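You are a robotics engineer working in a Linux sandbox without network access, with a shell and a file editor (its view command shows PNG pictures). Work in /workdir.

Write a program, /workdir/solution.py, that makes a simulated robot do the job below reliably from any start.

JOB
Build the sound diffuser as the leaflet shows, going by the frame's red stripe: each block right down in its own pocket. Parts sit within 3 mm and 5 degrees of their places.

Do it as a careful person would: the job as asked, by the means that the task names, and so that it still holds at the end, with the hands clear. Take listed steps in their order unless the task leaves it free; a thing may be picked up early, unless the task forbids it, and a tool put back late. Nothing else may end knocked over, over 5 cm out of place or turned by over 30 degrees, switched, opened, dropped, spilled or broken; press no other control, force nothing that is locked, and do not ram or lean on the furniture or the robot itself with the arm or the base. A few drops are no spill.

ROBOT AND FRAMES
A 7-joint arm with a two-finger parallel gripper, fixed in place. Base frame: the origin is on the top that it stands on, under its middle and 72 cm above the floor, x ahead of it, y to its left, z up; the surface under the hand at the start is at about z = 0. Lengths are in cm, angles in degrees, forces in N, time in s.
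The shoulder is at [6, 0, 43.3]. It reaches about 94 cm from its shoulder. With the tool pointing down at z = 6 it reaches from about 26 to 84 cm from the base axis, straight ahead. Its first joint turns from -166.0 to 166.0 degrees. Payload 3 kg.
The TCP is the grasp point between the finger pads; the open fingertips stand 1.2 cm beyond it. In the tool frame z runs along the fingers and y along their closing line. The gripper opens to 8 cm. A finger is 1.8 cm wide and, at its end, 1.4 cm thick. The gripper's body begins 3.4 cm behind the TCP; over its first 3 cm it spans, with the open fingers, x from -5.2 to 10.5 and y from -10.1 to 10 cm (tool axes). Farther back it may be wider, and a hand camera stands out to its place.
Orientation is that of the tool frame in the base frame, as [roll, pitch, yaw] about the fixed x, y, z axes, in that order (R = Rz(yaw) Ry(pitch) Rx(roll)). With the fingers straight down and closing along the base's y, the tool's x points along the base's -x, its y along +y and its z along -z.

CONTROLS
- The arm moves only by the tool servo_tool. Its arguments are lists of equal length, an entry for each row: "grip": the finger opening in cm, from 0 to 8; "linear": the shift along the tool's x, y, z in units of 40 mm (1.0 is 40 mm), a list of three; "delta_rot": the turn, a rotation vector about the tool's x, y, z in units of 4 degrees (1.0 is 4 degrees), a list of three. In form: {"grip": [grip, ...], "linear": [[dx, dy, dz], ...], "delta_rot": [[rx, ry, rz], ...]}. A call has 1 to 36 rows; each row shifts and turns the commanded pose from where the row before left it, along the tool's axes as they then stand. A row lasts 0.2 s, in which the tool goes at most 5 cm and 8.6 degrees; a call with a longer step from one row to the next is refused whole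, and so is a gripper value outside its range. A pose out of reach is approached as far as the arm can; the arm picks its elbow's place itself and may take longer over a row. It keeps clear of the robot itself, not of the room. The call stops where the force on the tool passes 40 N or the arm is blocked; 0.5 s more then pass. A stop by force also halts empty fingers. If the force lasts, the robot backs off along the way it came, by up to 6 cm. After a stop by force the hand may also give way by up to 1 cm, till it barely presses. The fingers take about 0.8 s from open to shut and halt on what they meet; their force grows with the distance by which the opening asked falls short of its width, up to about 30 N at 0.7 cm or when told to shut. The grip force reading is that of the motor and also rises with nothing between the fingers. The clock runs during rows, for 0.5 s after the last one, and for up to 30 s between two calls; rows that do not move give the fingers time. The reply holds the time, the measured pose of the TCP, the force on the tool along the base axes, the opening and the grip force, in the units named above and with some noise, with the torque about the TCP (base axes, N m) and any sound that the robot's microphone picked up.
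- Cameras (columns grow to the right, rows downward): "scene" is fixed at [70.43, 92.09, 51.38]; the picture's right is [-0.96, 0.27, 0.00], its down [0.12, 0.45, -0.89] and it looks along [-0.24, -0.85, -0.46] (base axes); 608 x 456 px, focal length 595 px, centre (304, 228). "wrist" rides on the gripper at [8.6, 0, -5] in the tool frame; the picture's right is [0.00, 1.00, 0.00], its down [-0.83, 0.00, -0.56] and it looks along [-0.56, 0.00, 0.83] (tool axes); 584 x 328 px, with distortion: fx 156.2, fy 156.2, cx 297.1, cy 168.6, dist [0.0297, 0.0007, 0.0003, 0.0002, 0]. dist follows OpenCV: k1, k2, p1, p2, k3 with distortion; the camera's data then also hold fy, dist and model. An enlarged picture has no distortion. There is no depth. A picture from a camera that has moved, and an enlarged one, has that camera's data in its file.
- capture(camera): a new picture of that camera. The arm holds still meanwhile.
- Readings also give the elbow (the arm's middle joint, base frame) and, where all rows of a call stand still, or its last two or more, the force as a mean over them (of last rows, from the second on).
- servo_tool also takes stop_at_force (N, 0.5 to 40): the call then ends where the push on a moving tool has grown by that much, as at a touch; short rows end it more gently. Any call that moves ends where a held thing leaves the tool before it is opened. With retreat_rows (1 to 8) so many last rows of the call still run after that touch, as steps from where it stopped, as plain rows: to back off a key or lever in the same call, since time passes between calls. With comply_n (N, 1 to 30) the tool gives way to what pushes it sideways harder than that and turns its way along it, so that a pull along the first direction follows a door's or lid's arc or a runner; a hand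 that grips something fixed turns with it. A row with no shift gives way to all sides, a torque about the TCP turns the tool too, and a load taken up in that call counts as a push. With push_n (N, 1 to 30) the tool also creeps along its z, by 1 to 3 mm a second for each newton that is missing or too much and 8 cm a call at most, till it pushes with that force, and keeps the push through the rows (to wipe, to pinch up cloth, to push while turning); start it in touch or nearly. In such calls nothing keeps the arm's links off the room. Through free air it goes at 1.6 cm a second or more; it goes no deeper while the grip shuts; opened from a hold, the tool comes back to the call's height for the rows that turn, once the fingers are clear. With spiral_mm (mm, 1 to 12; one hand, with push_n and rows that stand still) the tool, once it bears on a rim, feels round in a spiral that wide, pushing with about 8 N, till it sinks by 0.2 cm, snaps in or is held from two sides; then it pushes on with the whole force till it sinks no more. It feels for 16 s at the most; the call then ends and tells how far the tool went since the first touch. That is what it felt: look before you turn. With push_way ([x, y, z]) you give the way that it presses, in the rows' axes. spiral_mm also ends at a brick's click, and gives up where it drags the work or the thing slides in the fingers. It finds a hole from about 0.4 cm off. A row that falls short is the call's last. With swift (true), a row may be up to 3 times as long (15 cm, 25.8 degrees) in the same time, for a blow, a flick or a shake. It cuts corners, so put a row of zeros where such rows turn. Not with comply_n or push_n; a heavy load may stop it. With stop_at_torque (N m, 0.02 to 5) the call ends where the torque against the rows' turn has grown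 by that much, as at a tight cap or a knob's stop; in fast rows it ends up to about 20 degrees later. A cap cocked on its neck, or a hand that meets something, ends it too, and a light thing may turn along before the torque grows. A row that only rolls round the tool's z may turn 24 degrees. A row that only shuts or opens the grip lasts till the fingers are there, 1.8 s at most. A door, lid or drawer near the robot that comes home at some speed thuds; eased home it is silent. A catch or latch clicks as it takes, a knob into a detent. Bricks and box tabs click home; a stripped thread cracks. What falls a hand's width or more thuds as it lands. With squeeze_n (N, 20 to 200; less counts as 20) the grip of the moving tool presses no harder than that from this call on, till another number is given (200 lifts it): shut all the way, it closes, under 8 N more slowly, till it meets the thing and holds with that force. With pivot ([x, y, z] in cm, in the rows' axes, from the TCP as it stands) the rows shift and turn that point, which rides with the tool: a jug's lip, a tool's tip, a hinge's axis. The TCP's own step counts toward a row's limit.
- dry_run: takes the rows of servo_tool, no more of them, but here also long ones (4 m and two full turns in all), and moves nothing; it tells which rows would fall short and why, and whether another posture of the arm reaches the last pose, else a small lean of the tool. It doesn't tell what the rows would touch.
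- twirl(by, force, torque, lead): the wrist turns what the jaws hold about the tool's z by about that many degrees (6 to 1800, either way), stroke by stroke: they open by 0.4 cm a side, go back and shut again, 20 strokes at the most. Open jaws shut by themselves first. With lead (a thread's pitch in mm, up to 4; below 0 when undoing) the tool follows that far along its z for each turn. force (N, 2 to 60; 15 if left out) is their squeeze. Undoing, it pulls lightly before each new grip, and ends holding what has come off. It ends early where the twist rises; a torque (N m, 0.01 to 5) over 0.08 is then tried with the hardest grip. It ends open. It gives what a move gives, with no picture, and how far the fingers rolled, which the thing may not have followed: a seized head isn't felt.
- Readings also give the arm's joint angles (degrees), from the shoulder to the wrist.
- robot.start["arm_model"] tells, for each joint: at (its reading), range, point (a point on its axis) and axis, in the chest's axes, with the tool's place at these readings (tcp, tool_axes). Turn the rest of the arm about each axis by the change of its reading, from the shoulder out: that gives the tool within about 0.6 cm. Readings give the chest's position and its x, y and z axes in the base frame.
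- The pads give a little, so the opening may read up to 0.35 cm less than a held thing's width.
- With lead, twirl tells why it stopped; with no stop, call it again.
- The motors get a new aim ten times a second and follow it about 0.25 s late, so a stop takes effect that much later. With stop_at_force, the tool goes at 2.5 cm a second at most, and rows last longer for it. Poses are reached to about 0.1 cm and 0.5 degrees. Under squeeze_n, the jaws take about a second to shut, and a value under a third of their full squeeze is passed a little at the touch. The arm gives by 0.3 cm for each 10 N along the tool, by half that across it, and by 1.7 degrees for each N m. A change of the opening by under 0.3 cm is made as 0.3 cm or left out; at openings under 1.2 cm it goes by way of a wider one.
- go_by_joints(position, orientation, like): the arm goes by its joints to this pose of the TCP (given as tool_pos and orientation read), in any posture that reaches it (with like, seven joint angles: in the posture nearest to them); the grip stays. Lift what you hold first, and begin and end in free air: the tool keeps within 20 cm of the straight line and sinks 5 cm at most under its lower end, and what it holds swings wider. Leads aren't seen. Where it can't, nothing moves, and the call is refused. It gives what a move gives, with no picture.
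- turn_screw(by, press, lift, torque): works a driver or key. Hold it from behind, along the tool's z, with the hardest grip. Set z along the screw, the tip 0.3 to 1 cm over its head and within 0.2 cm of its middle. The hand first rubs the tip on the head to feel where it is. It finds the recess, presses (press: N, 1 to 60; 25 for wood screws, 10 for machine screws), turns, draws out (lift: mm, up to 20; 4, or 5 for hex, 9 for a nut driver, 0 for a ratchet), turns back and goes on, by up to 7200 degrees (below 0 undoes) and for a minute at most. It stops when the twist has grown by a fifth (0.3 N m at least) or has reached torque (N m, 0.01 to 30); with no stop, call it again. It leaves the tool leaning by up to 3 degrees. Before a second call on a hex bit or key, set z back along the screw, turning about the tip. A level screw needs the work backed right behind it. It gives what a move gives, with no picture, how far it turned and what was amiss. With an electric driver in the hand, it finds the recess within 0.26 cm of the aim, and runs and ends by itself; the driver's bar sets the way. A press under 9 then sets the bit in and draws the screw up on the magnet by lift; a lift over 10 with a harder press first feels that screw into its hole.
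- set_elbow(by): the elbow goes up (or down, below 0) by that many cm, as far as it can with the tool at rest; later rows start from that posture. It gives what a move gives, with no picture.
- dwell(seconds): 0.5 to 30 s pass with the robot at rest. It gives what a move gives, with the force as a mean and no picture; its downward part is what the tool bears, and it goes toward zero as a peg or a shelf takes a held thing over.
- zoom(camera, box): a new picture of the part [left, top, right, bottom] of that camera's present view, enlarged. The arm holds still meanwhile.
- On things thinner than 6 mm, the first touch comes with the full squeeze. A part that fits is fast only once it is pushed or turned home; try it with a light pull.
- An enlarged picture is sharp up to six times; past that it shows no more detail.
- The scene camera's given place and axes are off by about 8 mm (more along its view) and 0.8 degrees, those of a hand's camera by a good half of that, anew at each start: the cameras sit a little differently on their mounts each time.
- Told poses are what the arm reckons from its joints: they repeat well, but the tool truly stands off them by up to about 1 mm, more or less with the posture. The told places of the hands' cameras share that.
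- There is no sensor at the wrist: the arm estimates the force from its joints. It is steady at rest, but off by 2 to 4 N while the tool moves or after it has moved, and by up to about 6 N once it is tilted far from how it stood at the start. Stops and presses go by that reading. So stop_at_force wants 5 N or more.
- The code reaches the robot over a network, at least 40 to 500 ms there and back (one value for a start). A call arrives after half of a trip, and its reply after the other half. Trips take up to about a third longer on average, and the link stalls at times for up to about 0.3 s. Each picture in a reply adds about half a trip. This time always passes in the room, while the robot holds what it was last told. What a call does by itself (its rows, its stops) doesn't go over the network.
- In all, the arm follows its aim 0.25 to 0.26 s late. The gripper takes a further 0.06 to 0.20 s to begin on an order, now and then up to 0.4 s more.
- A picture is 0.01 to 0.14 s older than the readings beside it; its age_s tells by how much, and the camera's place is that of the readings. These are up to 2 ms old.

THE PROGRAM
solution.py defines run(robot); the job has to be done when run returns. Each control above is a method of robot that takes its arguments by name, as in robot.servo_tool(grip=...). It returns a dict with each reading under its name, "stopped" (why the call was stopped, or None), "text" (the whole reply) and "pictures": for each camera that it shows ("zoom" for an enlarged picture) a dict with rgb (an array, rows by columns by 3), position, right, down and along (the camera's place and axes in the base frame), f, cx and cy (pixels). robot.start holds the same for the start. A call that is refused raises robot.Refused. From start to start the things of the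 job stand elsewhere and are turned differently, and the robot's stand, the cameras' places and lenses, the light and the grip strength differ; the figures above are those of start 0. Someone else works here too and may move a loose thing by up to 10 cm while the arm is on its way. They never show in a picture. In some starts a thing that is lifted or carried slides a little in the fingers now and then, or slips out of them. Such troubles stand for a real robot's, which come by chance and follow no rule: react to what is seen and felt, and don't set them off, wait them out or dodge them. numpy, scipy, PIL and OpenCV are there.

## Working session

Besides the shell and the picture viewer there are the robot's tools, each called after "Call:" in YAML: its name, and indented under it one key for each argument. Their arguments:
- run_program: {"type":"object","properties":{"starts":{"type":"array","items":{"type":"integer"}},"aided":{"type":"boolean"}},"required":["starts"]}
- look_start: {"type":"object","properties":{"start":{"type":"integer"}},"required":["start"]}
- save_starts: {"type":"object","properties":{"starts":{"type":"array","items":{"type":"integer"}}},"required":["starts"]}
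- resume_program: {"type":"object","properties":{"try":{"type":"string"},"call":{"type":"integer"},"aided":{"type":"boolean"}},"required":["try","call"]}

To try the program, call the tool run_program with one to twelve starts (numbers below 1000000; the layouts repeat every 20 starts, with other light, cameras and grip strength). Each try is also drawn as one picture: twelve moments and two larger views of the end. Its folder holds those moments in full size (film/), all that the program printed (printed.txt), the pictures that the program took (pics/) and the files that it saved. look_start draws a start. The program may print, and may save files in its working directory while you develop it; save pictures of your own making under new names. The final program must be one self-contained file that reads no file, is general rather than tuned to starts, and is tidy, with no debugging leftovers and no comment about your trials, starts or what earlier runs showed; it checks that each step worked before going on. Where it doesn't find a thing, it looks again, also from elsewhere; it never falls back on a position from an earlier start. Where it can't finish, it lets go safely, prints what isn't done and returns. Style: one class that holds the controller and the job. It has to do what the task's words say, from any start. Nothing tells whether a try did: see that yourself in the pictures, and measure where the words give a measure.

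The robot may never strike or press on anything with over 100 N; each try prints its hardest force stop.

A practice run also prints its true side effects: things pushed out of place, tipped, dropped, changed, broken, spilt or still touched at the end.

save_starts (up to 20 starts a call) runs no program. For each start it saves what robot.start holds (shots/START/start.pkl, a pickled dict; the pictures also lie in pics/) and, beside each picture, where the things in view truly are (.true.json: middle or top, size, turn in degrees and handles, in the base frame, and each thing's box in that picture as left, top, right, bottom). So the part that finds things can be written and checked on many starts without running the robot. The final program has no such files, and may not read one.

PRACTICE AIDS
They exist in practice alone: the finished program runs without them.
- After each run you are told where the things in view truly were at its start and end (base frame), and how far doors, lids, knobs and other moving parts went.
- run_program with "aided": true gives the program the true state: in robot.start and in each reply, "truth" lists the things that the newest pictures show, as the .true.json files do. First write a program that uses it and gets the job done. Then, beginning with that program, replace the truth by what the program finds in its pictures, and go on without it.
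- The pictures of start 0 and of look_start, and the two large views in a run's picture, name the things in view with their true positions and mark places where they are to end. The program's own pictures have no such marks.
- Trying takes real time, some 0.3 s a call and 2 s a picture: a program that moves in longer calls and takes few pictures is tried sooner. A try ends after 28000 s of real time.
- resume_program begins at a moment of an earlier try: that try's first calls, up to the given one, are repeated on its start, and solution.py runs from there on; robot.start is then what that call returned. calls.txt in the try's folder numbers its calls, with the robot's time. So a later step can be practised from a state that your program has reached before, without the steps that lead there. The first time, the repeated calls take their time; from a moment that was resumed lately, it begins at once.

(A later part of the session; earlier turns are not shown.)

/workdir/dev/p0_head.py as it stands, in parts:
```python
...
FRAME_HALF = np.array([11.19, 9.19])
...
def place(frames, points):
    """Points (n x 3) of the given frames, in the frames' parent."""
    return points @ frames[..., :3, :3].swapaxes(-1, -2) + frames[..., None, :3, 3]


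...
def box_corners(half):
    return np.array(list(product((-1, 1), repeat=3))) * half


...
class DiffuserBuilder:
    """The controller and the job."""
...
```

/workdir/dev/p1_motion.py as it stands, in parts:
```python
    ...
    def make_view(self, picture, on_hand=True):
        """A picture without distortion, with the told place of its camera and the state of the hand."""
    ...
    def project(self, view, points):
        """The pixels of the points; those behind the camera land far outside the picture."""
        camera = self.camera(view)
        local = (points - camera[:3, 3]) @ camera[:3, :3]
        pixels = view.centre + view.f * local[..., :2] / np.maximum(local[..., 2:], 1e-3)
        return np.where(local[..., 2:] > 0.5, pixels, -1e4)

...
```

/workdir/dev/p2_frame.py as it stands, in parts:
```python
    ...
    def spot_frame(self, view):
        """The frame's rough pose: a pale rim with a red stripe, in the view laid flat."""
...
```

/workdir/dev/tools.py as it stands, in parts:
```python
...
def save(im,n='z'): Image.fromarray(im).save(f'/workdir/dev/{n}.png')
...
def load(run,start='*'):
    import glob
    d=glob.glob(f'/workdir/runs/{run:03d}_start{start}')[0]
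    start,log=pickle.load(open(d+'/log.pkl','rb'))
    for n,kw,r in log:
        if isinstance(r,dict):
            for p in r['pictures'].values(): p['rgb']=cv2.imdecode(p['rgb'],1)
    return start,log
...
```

Call:
run_program:
  starts: [133,134,135,136,137,138,139,123,126,130]

```text
start 133: the program ran to its end; ended at 858 s after 412 calls; force stops 0; side effects: none; picture: runs/030_start133/film.png
truly, at the start (base frame, cm): teal diffuser block middle [79.3, 22.5, 4.5], turned -140.0 degrees; cream diffuser block middle [44.3, -3.0, 2.5], turned -133.0 degrees; brown diffuser block middle [69.7, 32.1, 5.5], turned -137.0 degrees; orange diffuser block middle [79.3, 32.1, 3.5], turned -130.0 degrees; teal diffuser block middle [69.7, 41.7, 4.5], turned -134.0 degrees; orange diffuser block middle [34.6, -3.0, 3.5], turned -138.0 degrees; brown diffuser block middle [38.3, -12.4, 5.5], turned -143.0 degrees; teal diffuser block middle [44.3, 6.6, 4.5], turned -135.0 degrees; cream diffuser block middle [34.6, 6.6, 2.5], turned -139.0 degrees; brown diffuser block middle [74.5, 46.5, 5.5], turned -132.0 degrees; cream diffuser block middle [74.5, 36.9, 2.5], turned -136.0 degrees; teal diffuser block middle [49.1, 1.8, 4.5], turned -140.0 degrees; cream diffuser block middle [39.5, 11.5, 2.5], turned -133.0 degrees; orange diffuser block middle [29.8, 1.8, 3.5], turned -137.0 degrees; cream diffuser block middle [74.5, 27.3, 2.5], turned -130.0 degrees; orange diffuser block middle [64.9, 36.9, 3.5], turned -134.0 degrees
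truly, at the end (base frame, cm): teal diffuser block middle [66.6, 20.9, 5.4], turned -135.0 degrees; cream diffuser block middle [63.9, 18.0, 3.4], turned -135.0 degrees; brown diffuser block middle [52.5, 23.7, 6.4], turned -135.0 degrees; orange diffuser block middle [55.3, 26.5, 4.4], turned -134.0 degrees; teal diffuser block middle [55.3, 20.8, 5.4], turned -135.0 degrees; orange diffuser block middle [63.8, 23.7, 4.4], turned -135.0 degrees; brown diffuser block middle [61.1, 15.2, 6.4], turned -134.0 degrees; teal diffuser block middle [55.4, 9.5, 5.4], turned -135.0 degrees; cream diffuser block middle [52.6, 18.0, 3.4], turned -135.0 degrees; brown diffuser block middle [61.0, 20.9, 6.4], turned 135.0 degrees; cream diffuser block middle [52.6, 12.4, 3.4], turned 135.0 degrees; teal diffuser block middle [55.4, 15.2, 5.4], turned -134.0 degrees; cream diffuser block middle [58.2, 23.7, 3.4], turned -135.0 degrees; orange diffuser block middle [49.7, 15.2, 4.4], turned -134.0 degrees; cream diffuser block middle [58.2, 29.3, 3.4], turned -44.0 degrees; orange diffuser block middle [49.7, 20.8, 4.4], turned -134.0 degrees
28 moves, 0 slips, 19 inserts; The diffuser is built.

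start 134: the program ran to its end; ended at 873 s after 414 calls; force stops 0; side effects: none; picture: runs/030_start134/film.png
truly, at the start (base frame, cm): teal diffuser block middle [79.3, 22.5, 4.5], turned -140.0 degrees; cream diffuser block middle [44.3, -3.0, 2.5], turned -133.0 degrees; brown diffuser block middle [69.7, 32.1, 5.5], turned -137.0 degrees; orange diffuser block middle [79.3, 32.1, 3.5], turned -130.0 degrees; teal diffuser block middle [69.7, 41.7, 4.5], turned -134.0 degrees; orange diffuser block middle [34.6, -3.0, 3.5], turned -138.0 degrees; brown diffuser block middle [38.6, -9.3, 5.5], turned 126.0 degrees; teal diffuser block middle [44.3, 6.6, 4.5], turned -135.0 degrees; cream diffuser block middle [34.6, 6.6, 2.5], turned -139.0 degrees; brown diffuser block middle [74.5, 46.5, 5.5], turned -132.0 degrees; cream diffuser block middle [74.5, 36.9, 2.5], turned -136.0 degrees; teal diffuser block middle [49.1, 1.8, 4.5], turned -140.0 degrees; cream diffuser block middle [39.5, 11.5, 2.5], turned -133.0 degrees; orange diffuser block middle [29.8, 1.8, 3.5], turned -137.0 degrees; cream diffuser block middle [74.5, 27.3, 2.5], turned -130.0 degrees; orange diffuser block middle [64.9, 36.9, 3.5], turned -134.0 degrees
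truly, at the end (base frame, cm): teal diffuser block middle [66.8, 20.9, 5.4], turned 135.0 degrees; cream diffuser block middle [64.0, 18.0, 3.4], turned -135.0 degrees; brown diffuser block middle [52.7, 23.7, 6.4], turned -135.0 degrees; orange diffuser block middle [55.5, 26.5, 4.4], turned -135.0 degrees; teal diffuser block middle [55.5, 20.8, 5.4], turned -135.0 degrees; orange diffuser block middle [64.0, 23.7, 4.4], turned -135.0 degrees; brown diffuser block middle [61.2, 15.3, 6.4], turned 135.0 degrees; teal diffuser block middle [55.5, 9.6, 5.4], turned -135.0 degrees; cream diffuser block middle [52.7, 18.0, 3.4], turned -135.0 degrees; brown diffuser block middle [61.2, 20.8, 6.4], turned 135.0 degrees; cream diffuser block middle [52.7, 12.4, 3.4], turned 135.0 degrees; teal diffuser block middle [55.5, 15.3, 5.4], turned -136.0 degrees; cream diffuser block middle [58.4, 23.7, 3.4], turned -135.0 degrees; orange diffuser block middle [49.8, 15.2, 4.4], turned -135.0 degrees; cream diffuser block middle [58.4, 29.3, 3.4], turned -45.0 degrees; orange diffuser block middle [49.9, 20.9, 4.4], turned -135.0 degrees
27 moves, 0 slips, 19 inserts; The diffuser is built.

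start 135: the program ran to its end; ended at 875 s after 395 calls; force stops 0; side effects: none; picture: runs/030_start135/film.png
truly, at the start (base frame, cm): teal diffuser block middle [75.8, 18.9, 4.5], turned -140.0 degrees; cream diffuser block middle [40.7, -6.5, 2.5], turned -133.0 degrees; brown diffuser block middle [66.2, 27.4, 5.5], turned 81.0 degrees; orange diffuser block middle [75.8, 28.6, 3.5], turned -130.0 degrees; teal diffuser block middle [66.2, 38.2, 4.5], turned -134.0 degrees; orange diffuser block middle [31.1, -6.5, 3.5], turned -138.0 degrees; brown diffuser block middle [36.1, -16.3, 5.5], turned -135.0 degrees; teal diffuser block middle [40.7, 3.1, 4.5], turned -135.0 degrees; cream diffuser block middle [31.1, 3.1, 2.5], turned -139.0 degrees; brown diffuser block middle [71.0, 43.0, 5.5], turned -132.0 degrees; cream diffuser block middle [71.0, 33.4, 2.5], turned -136.0 degrees; teal diffuser block middle [45.5, -1.7, 4.5], turned -140.0 degrees; cream diffuser block middle [35.9, 7.9, 2.5], turned -133.0 degrees; orange diffuser block middle [26.3, -1.7, 3.5], turned -137.0 degrees; cream diffuser block middle [71.0, 23.8, 2.5], turned -130.0 degrees; orange diffuser block middle [61.4, 33.4, 3.5], turned -134.0 degrees
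truly, at the end (base frame, cm): teal diffuser block middle [51.9, 11.6, 5.4], turned -135.0 degrees; cream diffuser block middle [54.8, 25.8, 3.4], turned 45.0 degrees; brown diffuser block middle [57.6, 11.6, 6.4], turned 45.0 degrees; orange diffuser block middle [54.7, 8.8, 4.4], turned -135.0 degrees; teal diffuser block middle [51.9, 17.3, 5.4], turned -135.0 degrees; orange diffuser block middle [46.2, 11.7, 4.4], turned -135.0 degrees; brown diffuser block middle [57.5, 17.3, 6.4], turned -45.0 degrees; teal diffuser block middle [51.9, 6.0, 5.4], turned -135.0 degrees; cream diffuser block middle [49.1, 14.4, 3.4], turned -135.0 degrees; brown diffuser block middle [57.6, 22.9, 6.4], turned -135.0 degrees; cream diffuser block middle [49.1, 8.9, 3.4], turned -45.0 degrees; teal diffuser block middle [63.3, 17.3, 5.4], turned -135.0 degrees; cream diffuser block middle [60.4, 14.5, 3.4], turned -135.0 degrees; orange diffuser block middle [51.9, 22.9, 4.4], turned -135.0 degrees; cream diffuser block middle [54.7, 20.2, 3.4], turned -135.0 degrees; orange diffuser block middle [60.4, 20.1, 4.4], turned -135.0 degrees
27 moves, 0 slips, 19 inserts; The diffuser is built.

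start 136: the program ran to its end; ended at 990 s after 462 calls; force stops 0; side effects: none; picture: runs/030_start136/film.png
truly, at the start (base frame, cm): teal diffuser block middle [79.3, 22.5, 4.5], turned -140.0 degrees; cream diffuser block middle [44.3, -3.0, 2.5], turned -133.0 degrees; brown diffuser block middle [69.7, 32.1, 5.5], turned -137.0 degrees; orange diffuser block middle [79.3, 32.1, 3.5], turned -130.0 degrees; teal diffuser block middle [69.7, 41.7, 4.5], turned -134.0 degrees; orange diffuser block middle [34.6, -3.0, 3.5], turned -138.0 degrees; brown diffuser block middle [39.7, -14.7, 5.5], turned -126.0 degrees; teal diffuser block middle [44.3, 6.6, 4.5], turned -135.0 degrees; cream diffuser block middle [34.6, 6.6, 2.5], turned -139.0 degrees; brown diffuser block middle [74.5, 46.5, 5.5], turned -132.0 degrees; cream diffuser block middle [74.5, 36.9, 2.5], turned -136.0 degrees; teal diffuser block middle [49.1, 1.8, 4.5], turned -140.0 degrees; cream diffuser block middle [39.5, 11.5, 2.5], turned -133.0 degrees; orange diffuser block middle [29.8, 1.8, 3.5], turned -137.0 degrees; cream diffuser block middle [74.5, 27.3, 2.5], turned -130.0 degrees; orange diffuser block middle [64.9, 36.9, 3.5], turned -134.0 degrees
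truly, at the end (base frame, cm): teal diffuser block middle [55.5, 20.7, 5.4], turned -135.0 degrees; cream diffuser block middle [58.3, 29.3, 3.4], turned -135.0 degrees; brown diffuser block middle [52.7, 23.6, 6.4], turned -135.0 degrees; orange diffuser block middle [64.0, 23.5, 4.4], turned -135.0 degrees; teal diffuser block middle [66.8, 20.7, 5.4], turned -135.0 degrees; orange diffuser block middle [58.3, 12.3, 4.4], turned -135.0 degrees; brown diffuser block middle [61.1, 20.7, 6.4], turned -45.0 degrees; teal diffuser block middle [55.5, 9.4, 5.4], turned -135.0 degrees; cream diffuser block middle [63.9, 17.9, 3.4], turned -135.0 degrees; brown diffuser block middle [61.1, 15.0, 6.4], turned -135.0 degrees; cream diffuser block middle [52.7, 17.9, 3.4], turned 135.0 degrees; teal diffuser block middle [55.5, 15.1, 5.4], turned -135.0 degrees; cream diffuser block middle [58.3, 23.6, 3.4], turned -135.0 degrees; orange diffuser block middle [49.8, 15.0, 4.4], turned -135.0 degrees; cream diffuser block middle [52.6, 12.3, 3.4], turned -135.0 degrees; orange diffuser block middle [49.8, 20.7, 4.4], turned -135.0 degrees
31 moves, 2 slips, 19 inserts; The diffuser is built.

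start 137: the program ran to its end; ended at 895 s after 416 calls; force stops 0; side effects: none; picture: runs/030_start137/film.png
truly, at the start (base frame, cm): teal diffuser block middle [79.3, 22.5, 4.5], turned -140.0 degrees; cream diffuser block middle [44.3, -3.0, 2.5], turned -133.0 degrees; brown diffuser block middle [69.7, 32.1, 5.5], turned -137.0 degrees; orange diffuser block middle [79.3, 32.1, 3.5], turned -130.0 degrees; teal diffuser block middle [70.5, 42.9, 4.5], turned -169.0 degrees; orange diffuser block middle [34.6, -3.0, 3.5], turned -138.0 degrees; brown diffuser block middle [39.5, -7.8, 5.5], turned -131.0 degrees; teal diffuser block middle [44.3, 6.6, 4.5], turned -135.0 degrees; cream diffuser block middle [34.6, 6.6, 2.5], turned -139.0 degrees; brown diffuser block middle [74.5, 46.5, 5.5], turned -132.0 degrees; cream diffuser block middle [74.5, 36.9, 2.5], turned -136.0 degrees; teal diffuser block middle [49.1, 1.8, 4.5], turned -140.0 degrees; cream diffuser block middle [39.5, 11.5, 2.5], turned -133.0 degrees; orange diffuser block middle [29.8, 1.8, 3.5], turned -137.0 degrees; cream diffuser block middle [76.2, 26.9, 2.5], turned -55.0 degrees; orange diffuser block middle [64.9, 36.9, 3.5], turned -134.0 degrees
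truly, at the end (base frame, cm): teal diffuser block middle [66.7, 21.0, 5.4], turned 135.0 degrees; cream diffuser block middle [63.9, 18.1, 3.4], turned -135.0 degrees; brown diffuser block middle [52.6, 23.7, 6.4], turned -135.0 degrees; orange diffuser block middle [55.4, 26.6, 4.4], turned -135.0 degrees; teal diffuser block middle [55.5, 20.9, 5.4], turned -135.0 degrees; orange diffuser block middle [63.9, 23.7, 4.4], turned -135.0 degrees; brown diffuser block middle [61.1, 15.3, 6.4], turned -135.0 degrees; teal diffuser block middle [55.5, 15.2, 5.4], turned -135.0 degrees; cream diffuser block middle [52.6, 18.0, 3.4], turned -135.0 degrees; brown diffuser block middle [61.1, 20.9, 6.4], turned 135.0 degrees; cream diffuser block middle [52.6, 12.4, 3.4], turned 135.0 degrees; teal diffuser block middle [55.5, 9.5, 5.4], turned -135.0 degrees; cream diffuser block middle [58.3, 23.7, 3.4], turned -135.0 degrees; orange diffuser block middle [49.8, 15.2, 4.4], turned -135.0 degrees; cream diffuser block middle [58.2, 29.3, 3.4], turned -45.0 degrees; orange diffuser block middle [49.8, 20.9, 4.4], turned -135.0 degrees
28 moves, 1 slips, 19 inserts; The diffuser is built.

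start 138: the program ran to its end; ended at 1081 s after 485 calls; force stops 0; side effects: none; picture: runs/030_start138/film.png
truly, at the start (base frame, cm): teal diffuser block middle [79.3, 22.5, 4.5], turned -140.0 degrees; cream diffuser block middle [44.3, -3.0, 2.5], turned -133.0 degrees; brown diffuser block middle [69.7, 32.1, 5.5], turned -137.0 degrees; orange diffuser block middle [79.3, 32.1, 3.5], turned -130.0 degrees; teal diffuser block middle [70.1, 42.9, 4.5], turned 91.0 degrees; orange diffuser block middle [34.6, -3.0, 3.5], turned -138.0 degrees; brown diffuser block middle [33.5, -23.0, 2.2], turned 145.0 degrees; teal diffuser block middle [44.3, 6.6, 4.5], turned -135.0 degrees; cream diffuser block middle [34.6, 6.6, 2.5], turned -139.0 degrees; brown diffuser block middle [74.5, 46.5, 5.5], turned -132.0 degrees; cream diffuser block middle [74.5, 36.9, 2.5], turned -136.0 degrees; teal diffuser block middle [51.6, -0.3, 4.5], turned -61.0 degrees; cream diffuser block middle [39.5, 11.5, 2.5], turned -133.0 degrees; orange diffuser block middle [29.8, 1.8, 3.5], turned -137.0 degrees; cream diffuser block middle [74.5, 27.3, 2.5], turned -130.0 degrees; orange diffuser block middle [64.9, 36.9, 3.5], turned -134.0 degrees
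truly, at the end (base frame, cm): teal diffuser block middle [46.9, 17.9, 5.4], turned 45.0 degrees; cream diffuser block middle [63.9, 18.0, 3.4], turned -135.0 degrees; brown diffuser block middle [52.5, 23.6, 6.4], turned -135.0 degrees; orange diffuser block middle [55.4, 26.4, 4.4], turned -135.0 degrees; teal diffuser block middle [55.4, 9.4, 5.4], turned 45.0 degrees; orange diffuser block middle [63.9, 23.7, 4.4], turned -135.0 degrees; brown diffuser block middle [61.1, 20.8, 6.4], turned 135.0 degrees; teal diffuser block middle [66.8, 20.8, 5.4], turned -135.0 degrees; cream diffuser block middle [52.6, 18.0, 3.4], turned -135.0 degrees; brown diffuser block middle [61.1, 15.1, 6.4], turned -135.0 degrees; cream diffuser block middle [52.6, 12.3, 3.4], turned 135.0 degrees; teal diffuser block middle [55.4, 15.1, 5.4], turned -45.0 degrees; cream diffuser block middle [58.2, 23.6, 3.4], turned -135.0 degrees; orange diffuser block middle [49.8, 15.1, 4.4], turned -135.0 degrees; cream diffuser block middle [58.3, 29.3, 3.4], turned -135.0 degrees; orange diffuser block middle [49.8, 20.7, 4.4], turned -135.0 degrees
32 moves, 3 slips, 19 inserts; The diffuser is built.

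start 139: the program ran to its end; ended at 1040 s after 412 calls; force stops 0; side effects: none; picture: runs/030_start139/film.png
truly, at the start (base frame, cm): teal diffuser block middle [79.3, 22.5, 4.5], turned -140.0 degrees; cream diffuser block middle [44.3, -3.0, 2.5], turned -133.0 degrees; brown diffuser block middle [69.7, 32.1, 5.5], turned -137.0 degrees; orange diffuser block middle [79.3, 32.1, 3.5], turned -130.0 degrees; teal diffuser block middle [69.7, 41.7, 4.5], turned -134.0 degrees; orange diffuser block middle [34.6, -3.0, 3.5], turned -138.0 degrees; brown diffuser block middle [37.4, -11.0, 5.5], turned -82.0 degrees; teal diffuser block middle [44.3, 6.6, 4.5], turned -135.0 degrees; cream diffuser block middle [34.6, 6.6, 2.5], turned -139.0 degrees; brown diffuser block middle [74.5, 46.5, 5.5], turned -132.0 degrees; cream diffuser block middle [74.5, 36.9, 2.5], turned -136.0 degrees; teal diffuser block middle [49.1, 1.8, 4.5], turned -140.0 degrees; cream diffuser block middle [39.5, 11.5, 2.5], turned -133.0 degrees; orange diffuser block middle [29.8, 1.8, 3.5], turned -137.0 degrees; cream diffuser block middle [74.5, 27.3, 2.5], turned -130.0 degrees; orange diffuser block middle [64.9, 36.9, 3.5], turned -134.0 degrees
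truly, at the end (base frame, cm): teal diffuser block middle [66.8, 20.8, 5.4], turned -135.0 degrees; cream diffuser block middle [64.0, 18.0, 3.4], turned -136.0 degrees; brown diffuser block middle [52.6, 23.7, 6.4], turned -135.0 degrees; orange diffuser block middle [55.5, 26.5, 4.4], turned -135.0 degrees; teal diffuser block middle [55.5, 20.8, 5.4], turned -135.0 degrees; orange diffuser block middle [63.9, 23.7, 4.4], turned -135.0 degrees; brown diffuser block middle [61.1, 26.4, 6.4], turned -44.0 degrees; teal diffuser block middle [55.5, 9.5, 5.4], turned -135.0 degrees; cream diffuser block middle [52.7, 18.0, 3.4], turned -135.0 degrees; brown diffuser block middle [61.2, 15.1, 6.4], turned 135.0 degrees; cream diffuser block middle [52.7, 12.3, 3.4], turned 135.0 degrees; teal diffuser block middle [55.4, 15.2, 5.4], turned -135.0 degrees; cream diffuser block middle [58.3, 23.6, 3.4], turned -135.0 degrees; orange diffuser block middle [49.8, 15.2, 4.4], turned -135.0 degrees; cream diffuser block middle [58.3, 29.3, 3.4], turned -45.0 degrees; orange diffuser block middle [49.9, 20.8, 4.4], turned -135.0 degrees
28 moves, 0 slips, 19 inserts; The diffuser is built.

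start 123: the program ran to its end; ended at 907 s after 409 calls; force stops 1, the hardest at 40 N; side effects: none; picture: runs/030_start123/film.png
truly, at the start (base frame, cm): teal diffuser block middle [79.3, 22.5, 4.5], turned -140.0 degrees; cream diffuser block middle [44.3, -3.0, 2.5], turned -133.0 degrees; brown diffuser block middle [69.7, 32.1, 5.5], turned -137.0 degrees; orange diffuser block middle [79.3, 32.1, 3.5], turned -130.0 degrees; teal diffuser block middle [69.7, 41.7, 4.5], turned -134.0 degrees; orange diffuser block middle [34.6, -3.0, 3.5], turned -138.0 degrees; brown diffuser block middle [39.6, -10.9, 5.5], turned 94.0 degrees; teal diffuser block middle [44.3, 6.6, 4.5], turned -135.0 degrees; cream diffuser block middle [34.6, 6.6, 2.5], turned -139.0 degrees; brown diffuser block middle [74.5, 46.5, 5.5], turned -132.0 degrees; cream diffuser block middle [74.5, 36.9, 2.5], turned -136.0 degrees; teal diffuser block middle [49.1, 1.8, 4.5], turned -140.0 degrees; cream diffuser block middle [39.5, 11.5, 2.5], turned -133.0 degrees; orange diffuser block middle [29.8, 1.8, 3.5], turned -137.0 degrees; cream diffuser block middle [74.5, 27.3, 2.5], turned -130.0 degrees; orange diffuser block middle [64.9, 36.9, 3.5], turned -134.0 degrees
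truly, at the end (base frame, cm): teal diffuser block middle [66.8, 21.0, 5.4], turned -134.0 degrees; cream diffuser block middle [58.2, 29.3, 3.4], turned -134.0 degrees; brown diffuser block middle [52.6, 23.7, 6.4], turned -135.0 degrees; orange diffuser block middle [55.4, 26.5, 4.4], turned -134.0 degrees; teal diffuser block middle [55.4, 20.8, 5.4], turned -134.0 degrees; orange diffuser block middle [63.9, 23.8, 4.4], turned -135.0 degrees; brown diffuser block middle [61.0, 26.5, 6.4], turned 136.0 degrees; teal diffuser block middle [55.6, 9.5, 5.4], turned -135.0 degrees; cream diffuser block middle [63.9, 18.1, 3.4], turned -134.0 degrees; brown diffuser block middle [61.1, 15.2, 6.4], turned -135.0 degrees; cream diffuser block middle [52.7, 12.3, 3.4], turned 136.0 degrees; teal diffuser block middle [55.6, 15.2, 5.4], turned -134.0 degrees; cream diffuser block middle [58.3, 23.7, 3.4], turned -134.0 degrees; orange diffuser block middle [49.9, 15.1, 4.4], turned -134.0 degrees; cream diffuser block middle [52.7, 18.0, 3.4], turned -135.0 degrees; orange diffuser block middle [49.8, 20.8, 4.4], turned -133.0 degrees
27 moves, 0 slips, 19 inserts; The diffuser is built.

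start 126: the program ran to its end; ended at 883 s after 405 calls; force stops 0; side effects: none; picture: runs/030_start126/film.png
truly, at the start (base frame, cm): teal diffuser block middle [79.3, 22.5, 4.5], turned -140.0 degrees; cream diffuser block middle [44.3, -3.0, 2.5], turned -133.0 degrees; brown diffuser block middle [69.7, 32.1, 5.5], turned -137.0 degrees; orange diffuser block middle [79.3, 32.1, 3.5], turned -130.0 degrees; teal diffuser block middle [69.7, 41.7, 4.5], turned -134.0 degrees; orange diffuser block middle [34.6, -3.0, 3.5], turned -138.0 degrees; brown diffuser block middle [40.1, -13.4, 5.5], turned -88.0 degrees; teal diffuser block middle [44.3, 6.6, 4.5], turned -135.0 degrees; cream diffuser block middle [34.6, 6.6, 2.5], turned -139.0 degrees; brown diffuser block middle [74.5, 46.5, 5.5], turned -132.0 degrees; cream diffuser block middle [74.5, 36.9, 2.5], turned -136.0 degrees; teal diffuser block middle [49.1, 1.8, 4.5], turned -140.0 degrees; cream diffuser block middle [39.5, 11.5, 2.5], turned -133.0 degrees; orange diffuser block middle [29.8, 1.8, 3.5], turned -137.0 degrees; cream diffuser block middle [74.5, 27.3, 2.5], turned -130.0 degrees; orange diffuser block middle [64.9, 36.9, 3.5], turned -134.0 degrees
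truly, at the end (base frame, cm): teal diffuser block middle [55.4, 9.4, 5.4], turned -135.0 degrees; cream diffuser block middle [52.6, 12.3, 3.4], turned -136.0 degrees; brown diffuser block middle [52.7, 23.6, 6.4], turned -135.0 degrees; orange diffuser block middle [55.5, 26.4, 4.4], turned -134.0 degrees; teal diffuser block middle [55.4, 20.8, 5.4], turned -135.0 degrees; orange diffuser block middle [64.0, 23.6, 4.4], turned -135.0 degrees; brown diffuser block middle [61.2, 20.8, 6.4], turned -45.0 degrees; teal diffuser block middle [66.8, 20.8, 5.4], turned -135.0 degrees; cream diffuser block middle [52.6, 18.0, 3.4], turned -135.0 degrees; brown diffuser block middle [61.1, 26.4, 6.4], turned -135.0 degrees; cream diffuser block middle [58.3, 29.2, 3.4], turned -135.0 degrees; teal diffuser block middle [55.5, 15.2, 5.4], turned -135.0 degrees; cream diffuser block middle [58.3, 23.6, 3.4], turned -135.0 degrees; orange diffuser block middle [49.8, 15.1, 4.4], turned -135.0 degrees; cream diffuser block middle [63.9, 17.9, 3.4], turned -135.0 degrees; orange diffuser block middle [49.8, 20.8, 4.4], turned -135.0 degrees
27 moves, 0 slips, 19 inserts; The diffuser is built.

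start 130: the program ran to its end; ended at 1003 s after 418 calls; force stops 0; side effects: none; picture: runs/030_start130/film.png
truly, at the start (base frame, cm): teal diffuser block middle [79.3, 22.5, 4.5], turned -140.0 degrees; cream diffuser block middle [44.3, -3.0, 2.5], turned -133.0 degrees; brown diffuser block middle [69.7, 32.1, 5.5], turned -137.0 degrees; orange diffuser block middle [79.3, 32.1, 3.5], turned -130.0 degrees; teal diffuser block middle [69.7, 41.7, 4.5], turned -134.0 degrees; orange diffuser block middle [34.6, -3.0, 3.5], turned -138.0 degrees; brown diffuser block middle [39.5, -7.8, 5.5], turned -131.0 degrees; teal diffuser block middle [44.3, 6.6, 4.5], turned -135.0 degrees; cream diffuser block middle [34.6, 6.6, 2.5], turned -139.0 degrees; brown diffuser block middle [74.5, 46.5, 5.5], turned -132.0 degrees; cream diffuser block middle [74.5, 36.9, 2.5], turned -136.0 degrees; teal diffuser block middle [49.1, 1.8, 4.5], turned -140.0 degrees; cream diffuser block middle [39.5, 11.5, 2.5], turned -133.0 degrees; orange diffuser block middle [28.2, 3.6, 3.5], turned -66.0 degrees; cream diffuser block middle [74.5, 27.3, 2.5], turned -130.0 degrees; orange diffuser block middle [64.9, 36.9, 3.5], turned -134.0 degrees
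truly, at the end (base frame, cm): teal diffuser block middle [66.7, 21.1, 5.4], turned 137.0 degrees; cream diffuser block middle [57.9, 29.3, 3.4], turned -134.0 degrees; brown diffuser block middle [52.5, 23.4, 6.4], turned -133.0 degrees; orange diffuser block middle [55.2, 26.4, 4.4], turned -133.0 degrees; teal diffuser block middle [55.4, 20.7, 5.4], turned -133.0 degrees; orange diffuser block middle [63.7, 23.8, 4.4], turned -133.0 degrees; brown diffuser block middle [61.1, 15.2, 6.4], turned -133.0 degrees; teal diffuser block middle [55.5, 15.1, 5.4], turned -133.0 degrees; cream diffuser block middle [52.6, 17.9, 3.4], turned -133.0 degrees; brown diffuser block middle [61.0, 20.9, 6.4], turned -133.0 degrees; cream diffuser block middle [52.8, 12.1, 3.4], turned -133.0 degrees; teal diffuser block middle [55.7, 9.4, 5.4], turned -134.0 degrees; cream diffuser block middle [58.1, 23.6, 3.4], turned -132.0 degrees; orange diffuser block middle [49.9, 14.9, 4.4], turned -43.0 degrees; cream diffuser block middle [63.9, 18.1, 3.4], turned -134.0 degrees; orange diffuser block middle [49.7, 20.5, 4.4], turned -133.0 degrees
28 moves, 0 slips, 19 inserts; The diffuser is built.
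```

```bash
cd /workdir/runs; grep -h "from above" 030_*/debug.txt | awk '{print $6}' | sort | tr '\n' ' '; echo; grep "creams from above\|gone" 030_*/debug.txt; grep -c "from above cream" 030_*/debug.txt; echo; grep -n -B8 -A12 '!!' 030_start123/debug.txt | cut -c1-260
```

```text
0.26 0.5 0.5 0.62 0.62 0.64 0.73 0.75 0.75 0.78 0.78 0.79 0.81 0.81 0.83 0.83 0.83 0.84 0.84 0.84 0.86 0.87 0.88 0.9 0.9 0.91 0.92 0.93 0.94 0.94 0.97 0.97 0.97 0.97 0.97 0.97 1.0 1.0 1.0 1.0 1.0 1.0 1.0 1.0 1.0 1.0 1.0 1.0 1.0 1.0 1.0 True, True, True, True, True, True, np.False_, np.False_, np.False_, np.False_, 
030_start123/debug.txt:creams from above [True, True, True, True, np.False_]
030_start126/debug.txt:creams from above [True, True, np.False_, True, True]
030_start130/debug.txt:creams from above [True, True, np.False_, True, True]
030_start133/debug.txt:creams from above [np.False_, np.False_, True, True, np.False_]
030_start134/debug.txt:creams from above [True, True, True, True, True]
030_start135/debug.txt:creams from above [True, True, True, True, np.False_]
030_start136/debug.txt:creams from above [True, True, np.False_, np.False_, True]
030_start137/debug.txt:creams from above [True, True, True, True, True]
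030_start138/debug.txt:creams from above [True, np.False_, np.False_, True, True]
030_start139/debug.txt:creams from above [True, True, True, True, np.False_]
030_start123/debug.txt:5
030_start126/debug.txt:5
030_start130/debug.txt:5
030_start133/debug.txt:5
030_start134/debug.txt:6
030_start135/debug.txt:5
030_start136/debug.txt:5
030_start137/debug.txt:5
030_start138/debug.txt:5
030_start139/debug.txt:5

1:  !! 1 servo_tool stopped in row 28: the force on the tool passed its limit at 40 N (the readings are from after the stop); the commanded pose is now the measured one [] [64.89, -27.55, 32.91] [1.8, 26.7, -30.6, 101.2, 15.9, 56.7, 36.5]
2-frame [56.79 19.35  1.83] 1.0
3-    elbow [-21.6, 12.4, 41.0, 146.0, -6.4, 8.0, -17.4] 44.1
4-calibrated [56.931 19.478  2.087] -135.04 0.91 6 [ 0.23  0.41 -0.12] [ 0.42 -0.16  0.4 ]
5-white [202.09961 193.20312 179.42188]
6-    elbow [-12.3, 24.8, 28.2, 137.3, -29.5, 23.5, -84.4] 51.2
7-    elbow [-29.7, 1.6, 37.1, 150.5, -2.6, 28.4, -110.3] 55.8
8-  guess cream 0.65 [39.51 11.39  2.65] 90.0 0.28 0.76
9-  guess cream 0.66 [39.38 11.36  2.94] 14.0 0.37 0.6
10-    elbow [7.9, -16.9, 11.1, 171.5, 7.7, 24.8, -18.4] 67.5
11-    elbow [33.8, 45.0, 15.5, 86.8, -14.0, 50.0, -125.9] 89.8
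12-  parking 91 91 101
13-95.5 move cream [39.5 11.4  2.3] to (2, 1) lean [10. 10.] cost 2.8
--
134-  insert [-0.07  0.    0.  ] [1.2, 1.4, 0.9] [-0.22, 0.26, 0.12] True
135-  left [-0.03 -0.01 -0.03] 0.93
136-616.5 move teal [49.1  1.8  4.5] to (1, 3) lean [0. 0.] cost 0.1
137-  refined [-0.1   0.04 -0.01] 0.96 []
138-  down False [0.04 0.02 0.03] [0.2 0.2 0.3]
139-  in hand [-0.13 -0.05 -0.01] [ 0.1 -0.8 -0.1] [0.97 0.97]
140-  frame [56.86 19.43] -134.39 0.94
141-  insert [-0.02  0.06  0.7 ] [0.1, 0.9, 1.5] [-0.11, 0.06, 0.09] True
142:  !! 283 servo_tool stopped in row 10: it sank and bears again, or is held from two sides; the commanded pose is now the measured one [] [55.64, 15.21, 7.49] [15.3, 37.4, 1.2, 128.4, -3.3, 14.5, -116.3]
143-  spiral [-0.08  0.1  -0.04] [-0.13 -0.02  0.04] stopped in row 10: it sank and bears again, or is held from two sides; the commanded pose is now the measured one
144-  left [-0.01  0.01 -0.05] 0.97
145-644.5 move teal [44.3  6.6  4.4] to (0, 4) lean [-0. -0.] cost 0.4
146-  refined [-0.    0.1  -0.01] 0.86 []
147-  down False [ 0.03 -0.02 -0.1 ] [ 0.2 -0.1 -0.3]
148-  in hand [-0.03 -0.05  0.05] [-0.3  0.  -0. ] [0.99 0.99]
149-  frame [56.86 19.42] -134.35 0.85
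150-  insert [ 0.04  0.04 -0.02] [1.6, 0.4, 1.4] [-0.06, 0.17, 0.02] True
151-  left [-0.    0.03 -0.07] 0.96
152-670.1 move teal [84.2 36.9  4.4] to [43.5 41.4  3.3] lean [-45. -45.] cost 10.3
153-  refined [0.02 0.09 0.01] 0.77 []
154-  down False [-0.09  0.04  0.01] [ 0.1  0.1 -0.1]
--
159-    straighten False False [94.0, 49.8, -26.7, 113.6, 108.6, -24.9, -35.4] 700.9
160-    by joints from [43.54, 41.53, 36.71] [111.2, 36.7, -58.9, 104.1, 163.9, -33.1, -104.7]
161-    reposture [20.8, -22.2, 0.0, 141.6, 0.0, 60.6, 0.2] 709.4
162-  refined [-0.12 -0.01 -0.  ] 1.0 []
163-  down False [0.04 0.03 0.03] [ 0.   0.1 -0.1]
164-  in hand [-0.13 -0.04 -0.05] [ 0.2 -0.9 -0.1] [0.97 0.97]
165-  frame [56.89 19.46] -134.31 0.88
166-  insert [-0.04  0.06  0.71] [2.1, 0.7, 1.1] [0.0, 0.18, -0.06] True
167:  !! 325 servo_tool stopped in row 10: it sank and bears again, or is held from two sides; the commanded pose is now the measured one [] [47.2, 17.87, 8.17] [27.2, 31.2, -1.8, 141.5, 11.3, 8.1, -121.2]
168-  spiral [-0.05  0.03 -0.02] [-0.05  0.01  0.02] stopped in row 10: it sank and bears again, or is held from two sides; the commanded pose is now the measured one
169-  left [-0.02 -0.02 -0.02] 0.97
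170-742.4 move brown [53.4 40.1  4.2] to (3, 2) lean [0. 0.] cost 0.0
171-  refined [-0.07 -0.07 -0.01] 1.0 []
172-  down False [-0.02  0.02 -0.01] [ 0.1  0.1 -0.3]
173-  in hand [-0.   -0.04  0.06] [ 0.2 -1.4 -0.1] [0.95 0.95]
174-  frame [56.87 19.42] -134.3 0.77
175-  insert [ 0.04 -0.07  0.02] [0.6, -0.3, 1.0] [-0.06, 0.14, 0.17] True
176-  left [-0.02  0.02  0.05] 0.92
177-768.4 move brown [39.3 25.9  4.2] to (2, 0) lean [-0. -0.] cost 0.2
178-  refined [ 0.05  0.01 -0.02] 1.0 []
179-  down False [ 0.06 -0.03  0.04] [ 0.3  0.1 -0.3]
```

```bash
cd /workdir/runs; grep -n "calibrated\|  frame\|insert\|spiral\| move .* to (\|in hand" 030_start130/debug.txt | cut -c1-210; grep -c spiral 030_*/debug.txt
```

```text
3:calibrated [57.036 19.316  2.127] -135.04 0.89 6 [ 0.3  -0.04  0.51] [ 0.18  0.19 -0.19]
21:95.5 move cream [34.8  6.6  2.7] to (2, 3) lean [0. 0.] cost 2.4
25:  in hand [-0.1   0.03 -0.1 ] [ 0.1 -1.   0.2] [0.94 0.94]
26:  frame [57.05 19.33] -135.04 0.88
27:  insert [0.02 0.05 0.04] [0.0, 0.3, 1.6] [-0.13, 0.13, 0.13] True
29:124.9 move cream [39.6 11.3  2.5] to (2, 1) lean [10. 10.] cost 2.6
32:  in hand [0.04 0.02 0.01] [0.  0.6 0. ] [0.99 0.99]
33:  frame [57.02 19.34] -135.08 0.91
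34:  insert [0.07 0.07 0.72] [-0.3, 0.7, 0.8] [-0.09, -0.01, 0.15] True
35:  spiral [-0.15 -0.02  0.02] [-0.08  0.12 -0.04] None
40:  in hand [-0.03  0.03 -0.05] [0.1 0.5 0.1] [0.77 0.77]
46:  in hand [-0.1   0.02 -0.05] [-0.  -0.1 -0. ] [0.77 0.77]
49:230.0 move cream [74.6 27.1  2.6] to (0, 1) lean [-0.  0.] cost 0.7
52:  in hand [-0.    0.03 -0.04] [ 0.1 -1.   0.1] [0.91 0.91]
53:  frame [56.96 19.28] -133.94 0.82
54:  insert [-0.    0.01  0.07] [-0.3, 0.8, 1.3] [-0.1, 0.05, 0.19] True
59:  in hand [0.   0.02 0.03] [-0.  -0.3 -0. ] [0.99 0.99]
65:  in hand [-0.12  0.02 -0.01] [-0.  -0.5  0. ] [0.98 0.98]
68:321.6 move cream [44.4 -3.1  2.5] to (3, 0) lean [0. 0.] cost 1.4
71:  in hand [-0.11  0.02 -0.01] [ 0.1 -1.   0.2] [0.97 0.97]
72:  frame [56.93 19.25] -133.62 0.92
73:  insert [0.05 0.03 0.08] [-0.5, 0.4, 1.3] [-0.02, 0.01, 0.11] True
78:  in hand [-0.04  0.02  0.02] [-0.1  0.1 -0.1] [0.8 0.8]
84:  in hand [-0.01  0.    0.  ] [-0.4  0.9  0.1] [0.99 0.99]
87:412.2 move cream [74.7 36.8  2.6] to (1, 4) lean [10. 10.] cost 2.5
93:444.1 move cream [71.9 27.2  2.6] to (1, 4) lean [0. 0.] cost 1.2
96:  in hand [ 0.    0.03 -0.  ] [ 0.1 -0.7  0.1] [0.7 0.7]
97:  frame [56.95 19.27] -133.54 0.81
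98:  insert [-0.02 -0.03  0.05] [-1.0, 0.7, 0.2] [-0.15, 0.05, -0.11] True
100:476.1 move orange [64.9 36.7  3.5] to (3, 3) lean [-0.  0.] cost 0.0
103:  in hand [-0.06  0.03 -0.01] [ 0.  -0.5 -0. ] [0.98 0.98]
104:  frame [56.96 19.28] -133.45 0.85
105:  insert [-0.02  0.02  0.02] [0.2, 1.4, 1.3] [-0.05, 0.14, 0.14] True
107:506.0 move orange [39.6  1.7  3.5] to (0, 3) lean [-0.  0.] cost 1.0
110:  in hand [-0.04  0.02 -0.01] [-0.1  1.1 -0. ] [0.72 0.72]
111:  frame [56.93 19.26] -133.43 0.87
112:  insert [ 0.07 -0.02 -0.03] [0.4, 1.8, 1.7] [-0.13, 0.03, 0.01] True
114:535.8 move orange [34.8 -3.1  3.5] to (1, 0) lean [10. 10.] cost 1.1
117:  in hand [-0.07  0.02 -0.02] [-0.1 -0.8 -0. ] [0.91 0.91]
118:  frame [56.89 19.25] -133.49 0.92
119:  insert [0.06 0.06 0.01] [0.6, 0.3, 1.2] [0.04, 0.06, 0.07] True
121:566.4 move orange [79.4 31.9  3.5] to (3, 1) lean [-10. -10.] cost 2.2
124:  in hand [-0.09  0.03  0.03] [0.  1.6 0. ] [0.78 0.78]
125:  frame [56.96 19.24] -133.46 0.89
126:  insert [0.12 0.06 0.  ] [-0.1, -0.2, 0.7] [0.01, 0.08, 0.12] True
128:597.3 move orange [28.3  3.5  3.5] to (2, 4) lean [20. 20.] cost 2.5
131:  in hand [-0.06  0.04 -0.03] [ 0.3 -0.2  0.1] [0.75 0.75]
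132:  frame [56.95 19.25] -133.47 0.94
133:  insert [ 0.03 -0.01 -0.03] [0.9, 0.8, 0.9] [-0.11, 0.24, -0.02] True
135:626.7 move teal [53.4 39.8  3.2] to (0, 4) lean [0. 0.] cost 0.1
138:  in hand [-0.    0.03  0.1 ] [ 0.2 -0.6  0.1] [0.76 0.76]
139:  frame [56.94 19.24] -133.47 0.95
140:  insert [ 0.06 -0.   -0.02] [0.3, 0.9, 0.8] [0.08, 0.15, 0.02] True
142:658.3 move teal [55.  49.7  3.3] to (2, 2) lean [0. 0.] cost 0.1
145:  in hand [-0.01  0.03  0.05] [-0.1 -0.   0. ] [0.8 0.8]
146:  frame [56.94 19.25] -133.45 0.84
147:  insert [0.05 0.01 0.02] [-0.5, 1.3, 1.4] [-0.24, 0.06, 0.06] True
149:689.4 move teal [44.4  6.5  4.5] to (1, 3) lean [ 0. -0.] cost 0.4
152:  in hand [-0.03  0.01  0.05] [-0.1 -0.2 -0.1] [0.82 0.82]
153:  frame [56.92 19.27] -133.47 0.86
154:  insert [0.01 0.   0.06] [-0.6, 1.9, 1.9] [-0.25, 0.12, -0.01] True
156:718.3 move teal [39.5 25.6  3.3] to (0, 0) lean [ 0. -0.] cost 0.5
160:  in hand [-0.05  0.03  0.09] [ 0.1 -0.5  0. ] [0.86 0.86]
161:  frame [56.9  19.24] -133.4 0.85
162:  insert [0.05 0.01 0.05] [0.1, -0.2, 2.0] [-0.02, 0.08, 0.06] True
167:  in hand [-0.    0.02 -0.02] [-0.  -0.1  0.1] [0.99 0.99]
170:782.5 move teal [54.9 49.6  3.3] to (3, 4) lean [0. 0.] cost 1.0
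174:  in hand [0.01 0.02 0.05] [-0.1 -0.5  0. ] [0.99 0.99]
175:  frame [56.94 19.26] -133.43 0.92
176:  insert [0.   0.02 0.06] [-0.1, 0.7, 1.7] [-0.17, -0.08, -0.01] True
178:813.3 move brown [37.8 35.6  4.3] to (0, 2) lean [-0. -0.] cost 0.0
181:  in hand [-0.02  0.02  0.07] [-0.  -0.2 -0. ] [0.82 0.82]
182:  frame [56.94 19.27] -133.44 0.78
183:  insert [ 0.06 -0.03  0.04] [0.6, 1.8, 0.8] [-0.2, 0.11, 0.09] True
185:844.2 move brown [46.5 32.8  4.3] to (3, 2) lean [0. 0.] cost 0.0
189:  in hand [-0.05  0.01  0.06] [-0.3 -0.4 -0.1] [0.98 0.98]
190:  frame [56.93 19.22] -133.43 0.74
191:  insert [-0.04  0.01  0.01] [0.5, 1.1, 1.1] [-0.11, 0.19, 0.02] True
193:877.0 move brown [29.4 27.   4.3] to (2, 0) lean [10. 10.] cost 0.6
196:  in hand [-0.05  0.03 -0.01] [ 0.1 -0.1  0.1] [0.8 0.8]
197:  frame [56.95 19.23] -133.43 0.88
198:  insert [ 0.05  0.07 -0.06] [-1.4, 1.6, 0.6] [-0.09, -0.12, -0.01] True
203:  in hand [-0.18  0.04 -0.21] [0.1 0.6 0.2] [0.96 0.96]
206:936.6 move brown [46.4 32.5  4.3] to (1, 1) lean [-0. -0.] cost 0.1
210:  in hand [0.02 0.01 0.07] [-0.2 -0.1  0. ] [0.65 0.65]
211:  frame [56.9  19.26] -133.46 1.0
212:  insert [0.01 0.02 0.04] [0.0, 0.9, 2.5] [-0.12, 0.05, 0.03] True
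030_start123/debug.txt:3
030_start126/debug.txt:0
030_start130/debug.txt:1
030_start133/debug.txt:0
030_start134/debug.txt:2
030_start135/debug.txt:0
030_start136/debug.txt:0
030_start137/debug.txt:0
030_start138/debug.txt:0
030_start139/debug.txt:0
```

View /workdir/runs/030_start123/film.png

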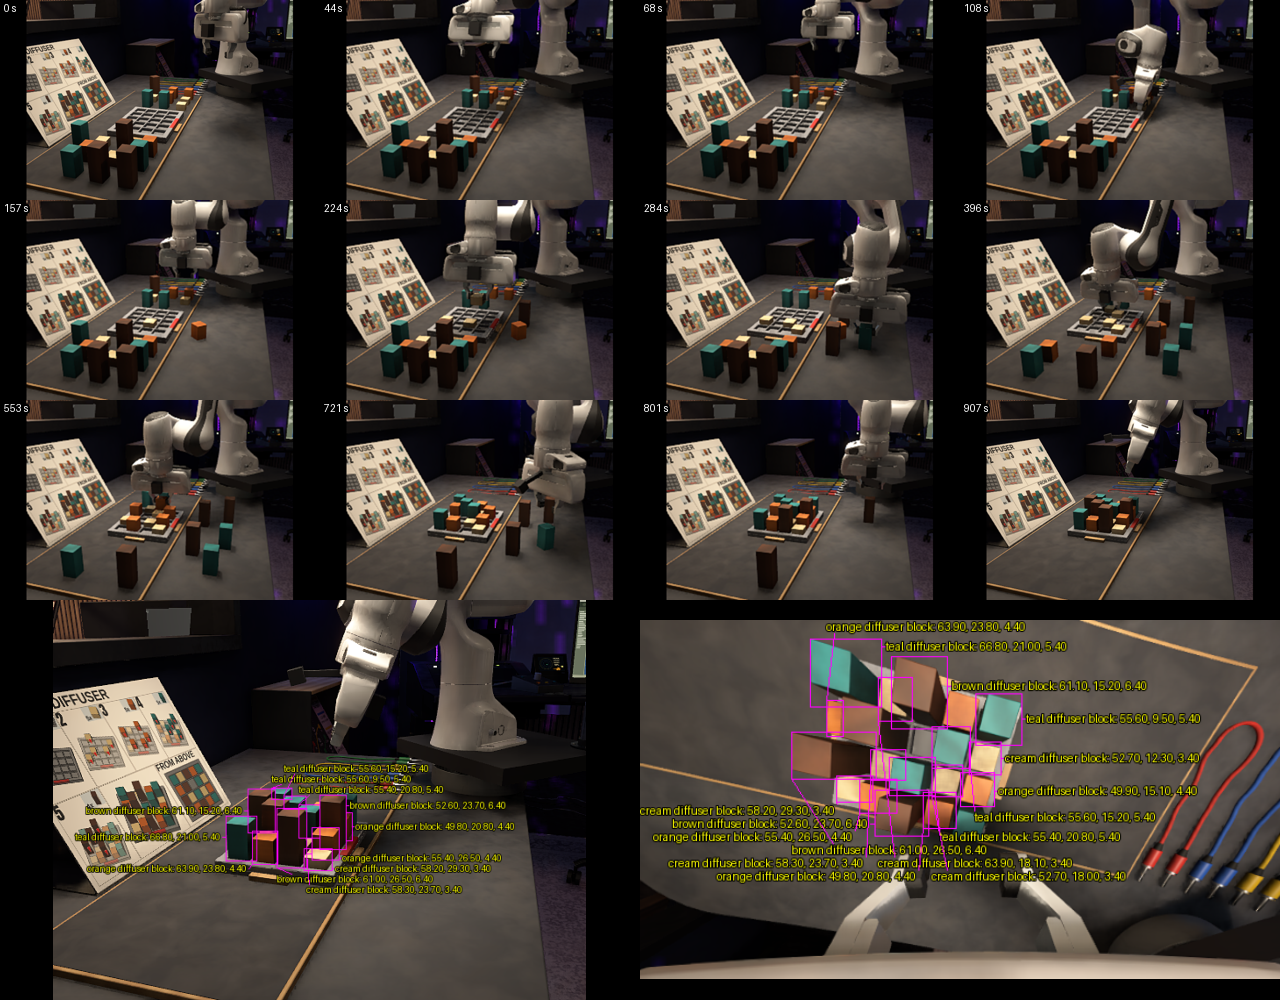

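```bash
cd /workdir/dev; cat test_spot.py; cat > t30.py <<'E'
from common import *
st,log=tools.load(30,123)
j=DiffuserBuilder(SimpleNamespace(start=st))
v=j.make_view(st['pictures']['scene'],on_hand=False); f=j.spot_frame(v); print(f[:3,3],np.degrees(np.arctan2(f[1,0],f[0,0])))
print(st['tool_pos'],st['orientation'])
for n,k,r in log[:4]: print(n,len(k.get('grip',[])),r.get('text')[:700])
im=np.ascontiguousarray(st['pictures']['scene']['rgb']).copy(); im=cv2.resize(im,None,fx=2,fy=2)
for p in j.project(v,place(f,box_corners((*FRAME_HALF,1)))): cv2.circle(im,(int(2*p[0]),int(2*p[1])),3,(0,255,0),-1)
r=log[0][2]; p=j.project(v,np.array([r['tool_pos']]))[0]; cv2.circle(im,(int(2*p[0]),int(2*p[1])),5,(255,0,255),-1)
tools.save(im)
E
python t30.py
```

```text
import sys; sys.path.insert(0,'..')
from solution import *
import tools
st,log=tools.load(6); S=tools.shots(log)
j=DiffuserBuilder(SimpleNamespace(start=st))
def show(i,F): print(i,F[:2,3].round(1),np.degrees(np.arctan2(F[1,0],F[0,0])).round(),round(float(j.dbg),2),end=' | ')
for i,p,r in S[:15]:
    j.reading=r; show(i,j.spot_frame(j.make_view(p)))
import pickle
for cam in ('scene',):
  print()
  for s in range(20):
    st=pickle.load(open(f'../shots/{s}/start.pkl','rb')); j=DiffuserBuilder(SimpleNamespace(start=st)); p=st['pictures'][cam]
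    show(s,j.spot_frame(j.make_view(p)))
[ 80.4 -49.4   2. ] 80.0
[39.3, 30.9, 25.21] [179.9, 0.1, 180.0]
servo_tool 36 time_s: 10.1
tool_pos: [64.89, -27.55, 32.91]
orientation: [-179.8, -0.2, 108.5]
ft_force: [2.6, 1.0, -0.7]
ft_torque: [-0.13, 0.18, 0.08]
width: 7.99
gripper_force: 0.1
joint angles: [1.8, 26.7, -30.6, 101.2, 15.9, 56.7, 36.5]
elbow: [26.69, -3.5, 68.28]
joints allow a turn about the tool's z of: [100.0, -260.0]
chest position: [-0.02, 0.02, 43.3]
chest axes: [[1.0, -0.0001, 0.0], [0.0001, 1.0, 0.0], [0.0, 0.0, 1.0]]
stops so far: 1, the hardest at 40 N
stopped in row 28: the force on the tool passed its limit at 40 N (the readings are from after the stop); the commanded pose is now the measured one
servo_tool 21 time_s: 15.0
tool_pos: [48.64, 11.37, 31.13]
orientation: [179.9, 0.2, 149.9]
ft_force: [0.8, 0.7, 0.6]
mean force: [0.72, 1.12, 0.39]
ft_torque: [-0.07, 0.07, 0.1]
width: 7.99
gripper_force: 0.1
joint angles: [26.6, -7.6, -11.8, 147.1, -2.5, 40.2, 46.9]
elbow: [10.2, 0.2, 75.71]
joints allow a turn about the tool's z of: [70.0, -260.0]
chest position: [-0.02, 0.02, 43.3]
chest axes: [[1.0, 0.0, 0.0], [0.0, 1.0, 0.0], [0.0, 0.0, 1.0]]
stops so far: 1, the hardest at 40 N
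zoom 0 1.03 times; it has an f, cx and cy of its own
zoom 0 2.19 times; it has an f, cx and cy of its own
```

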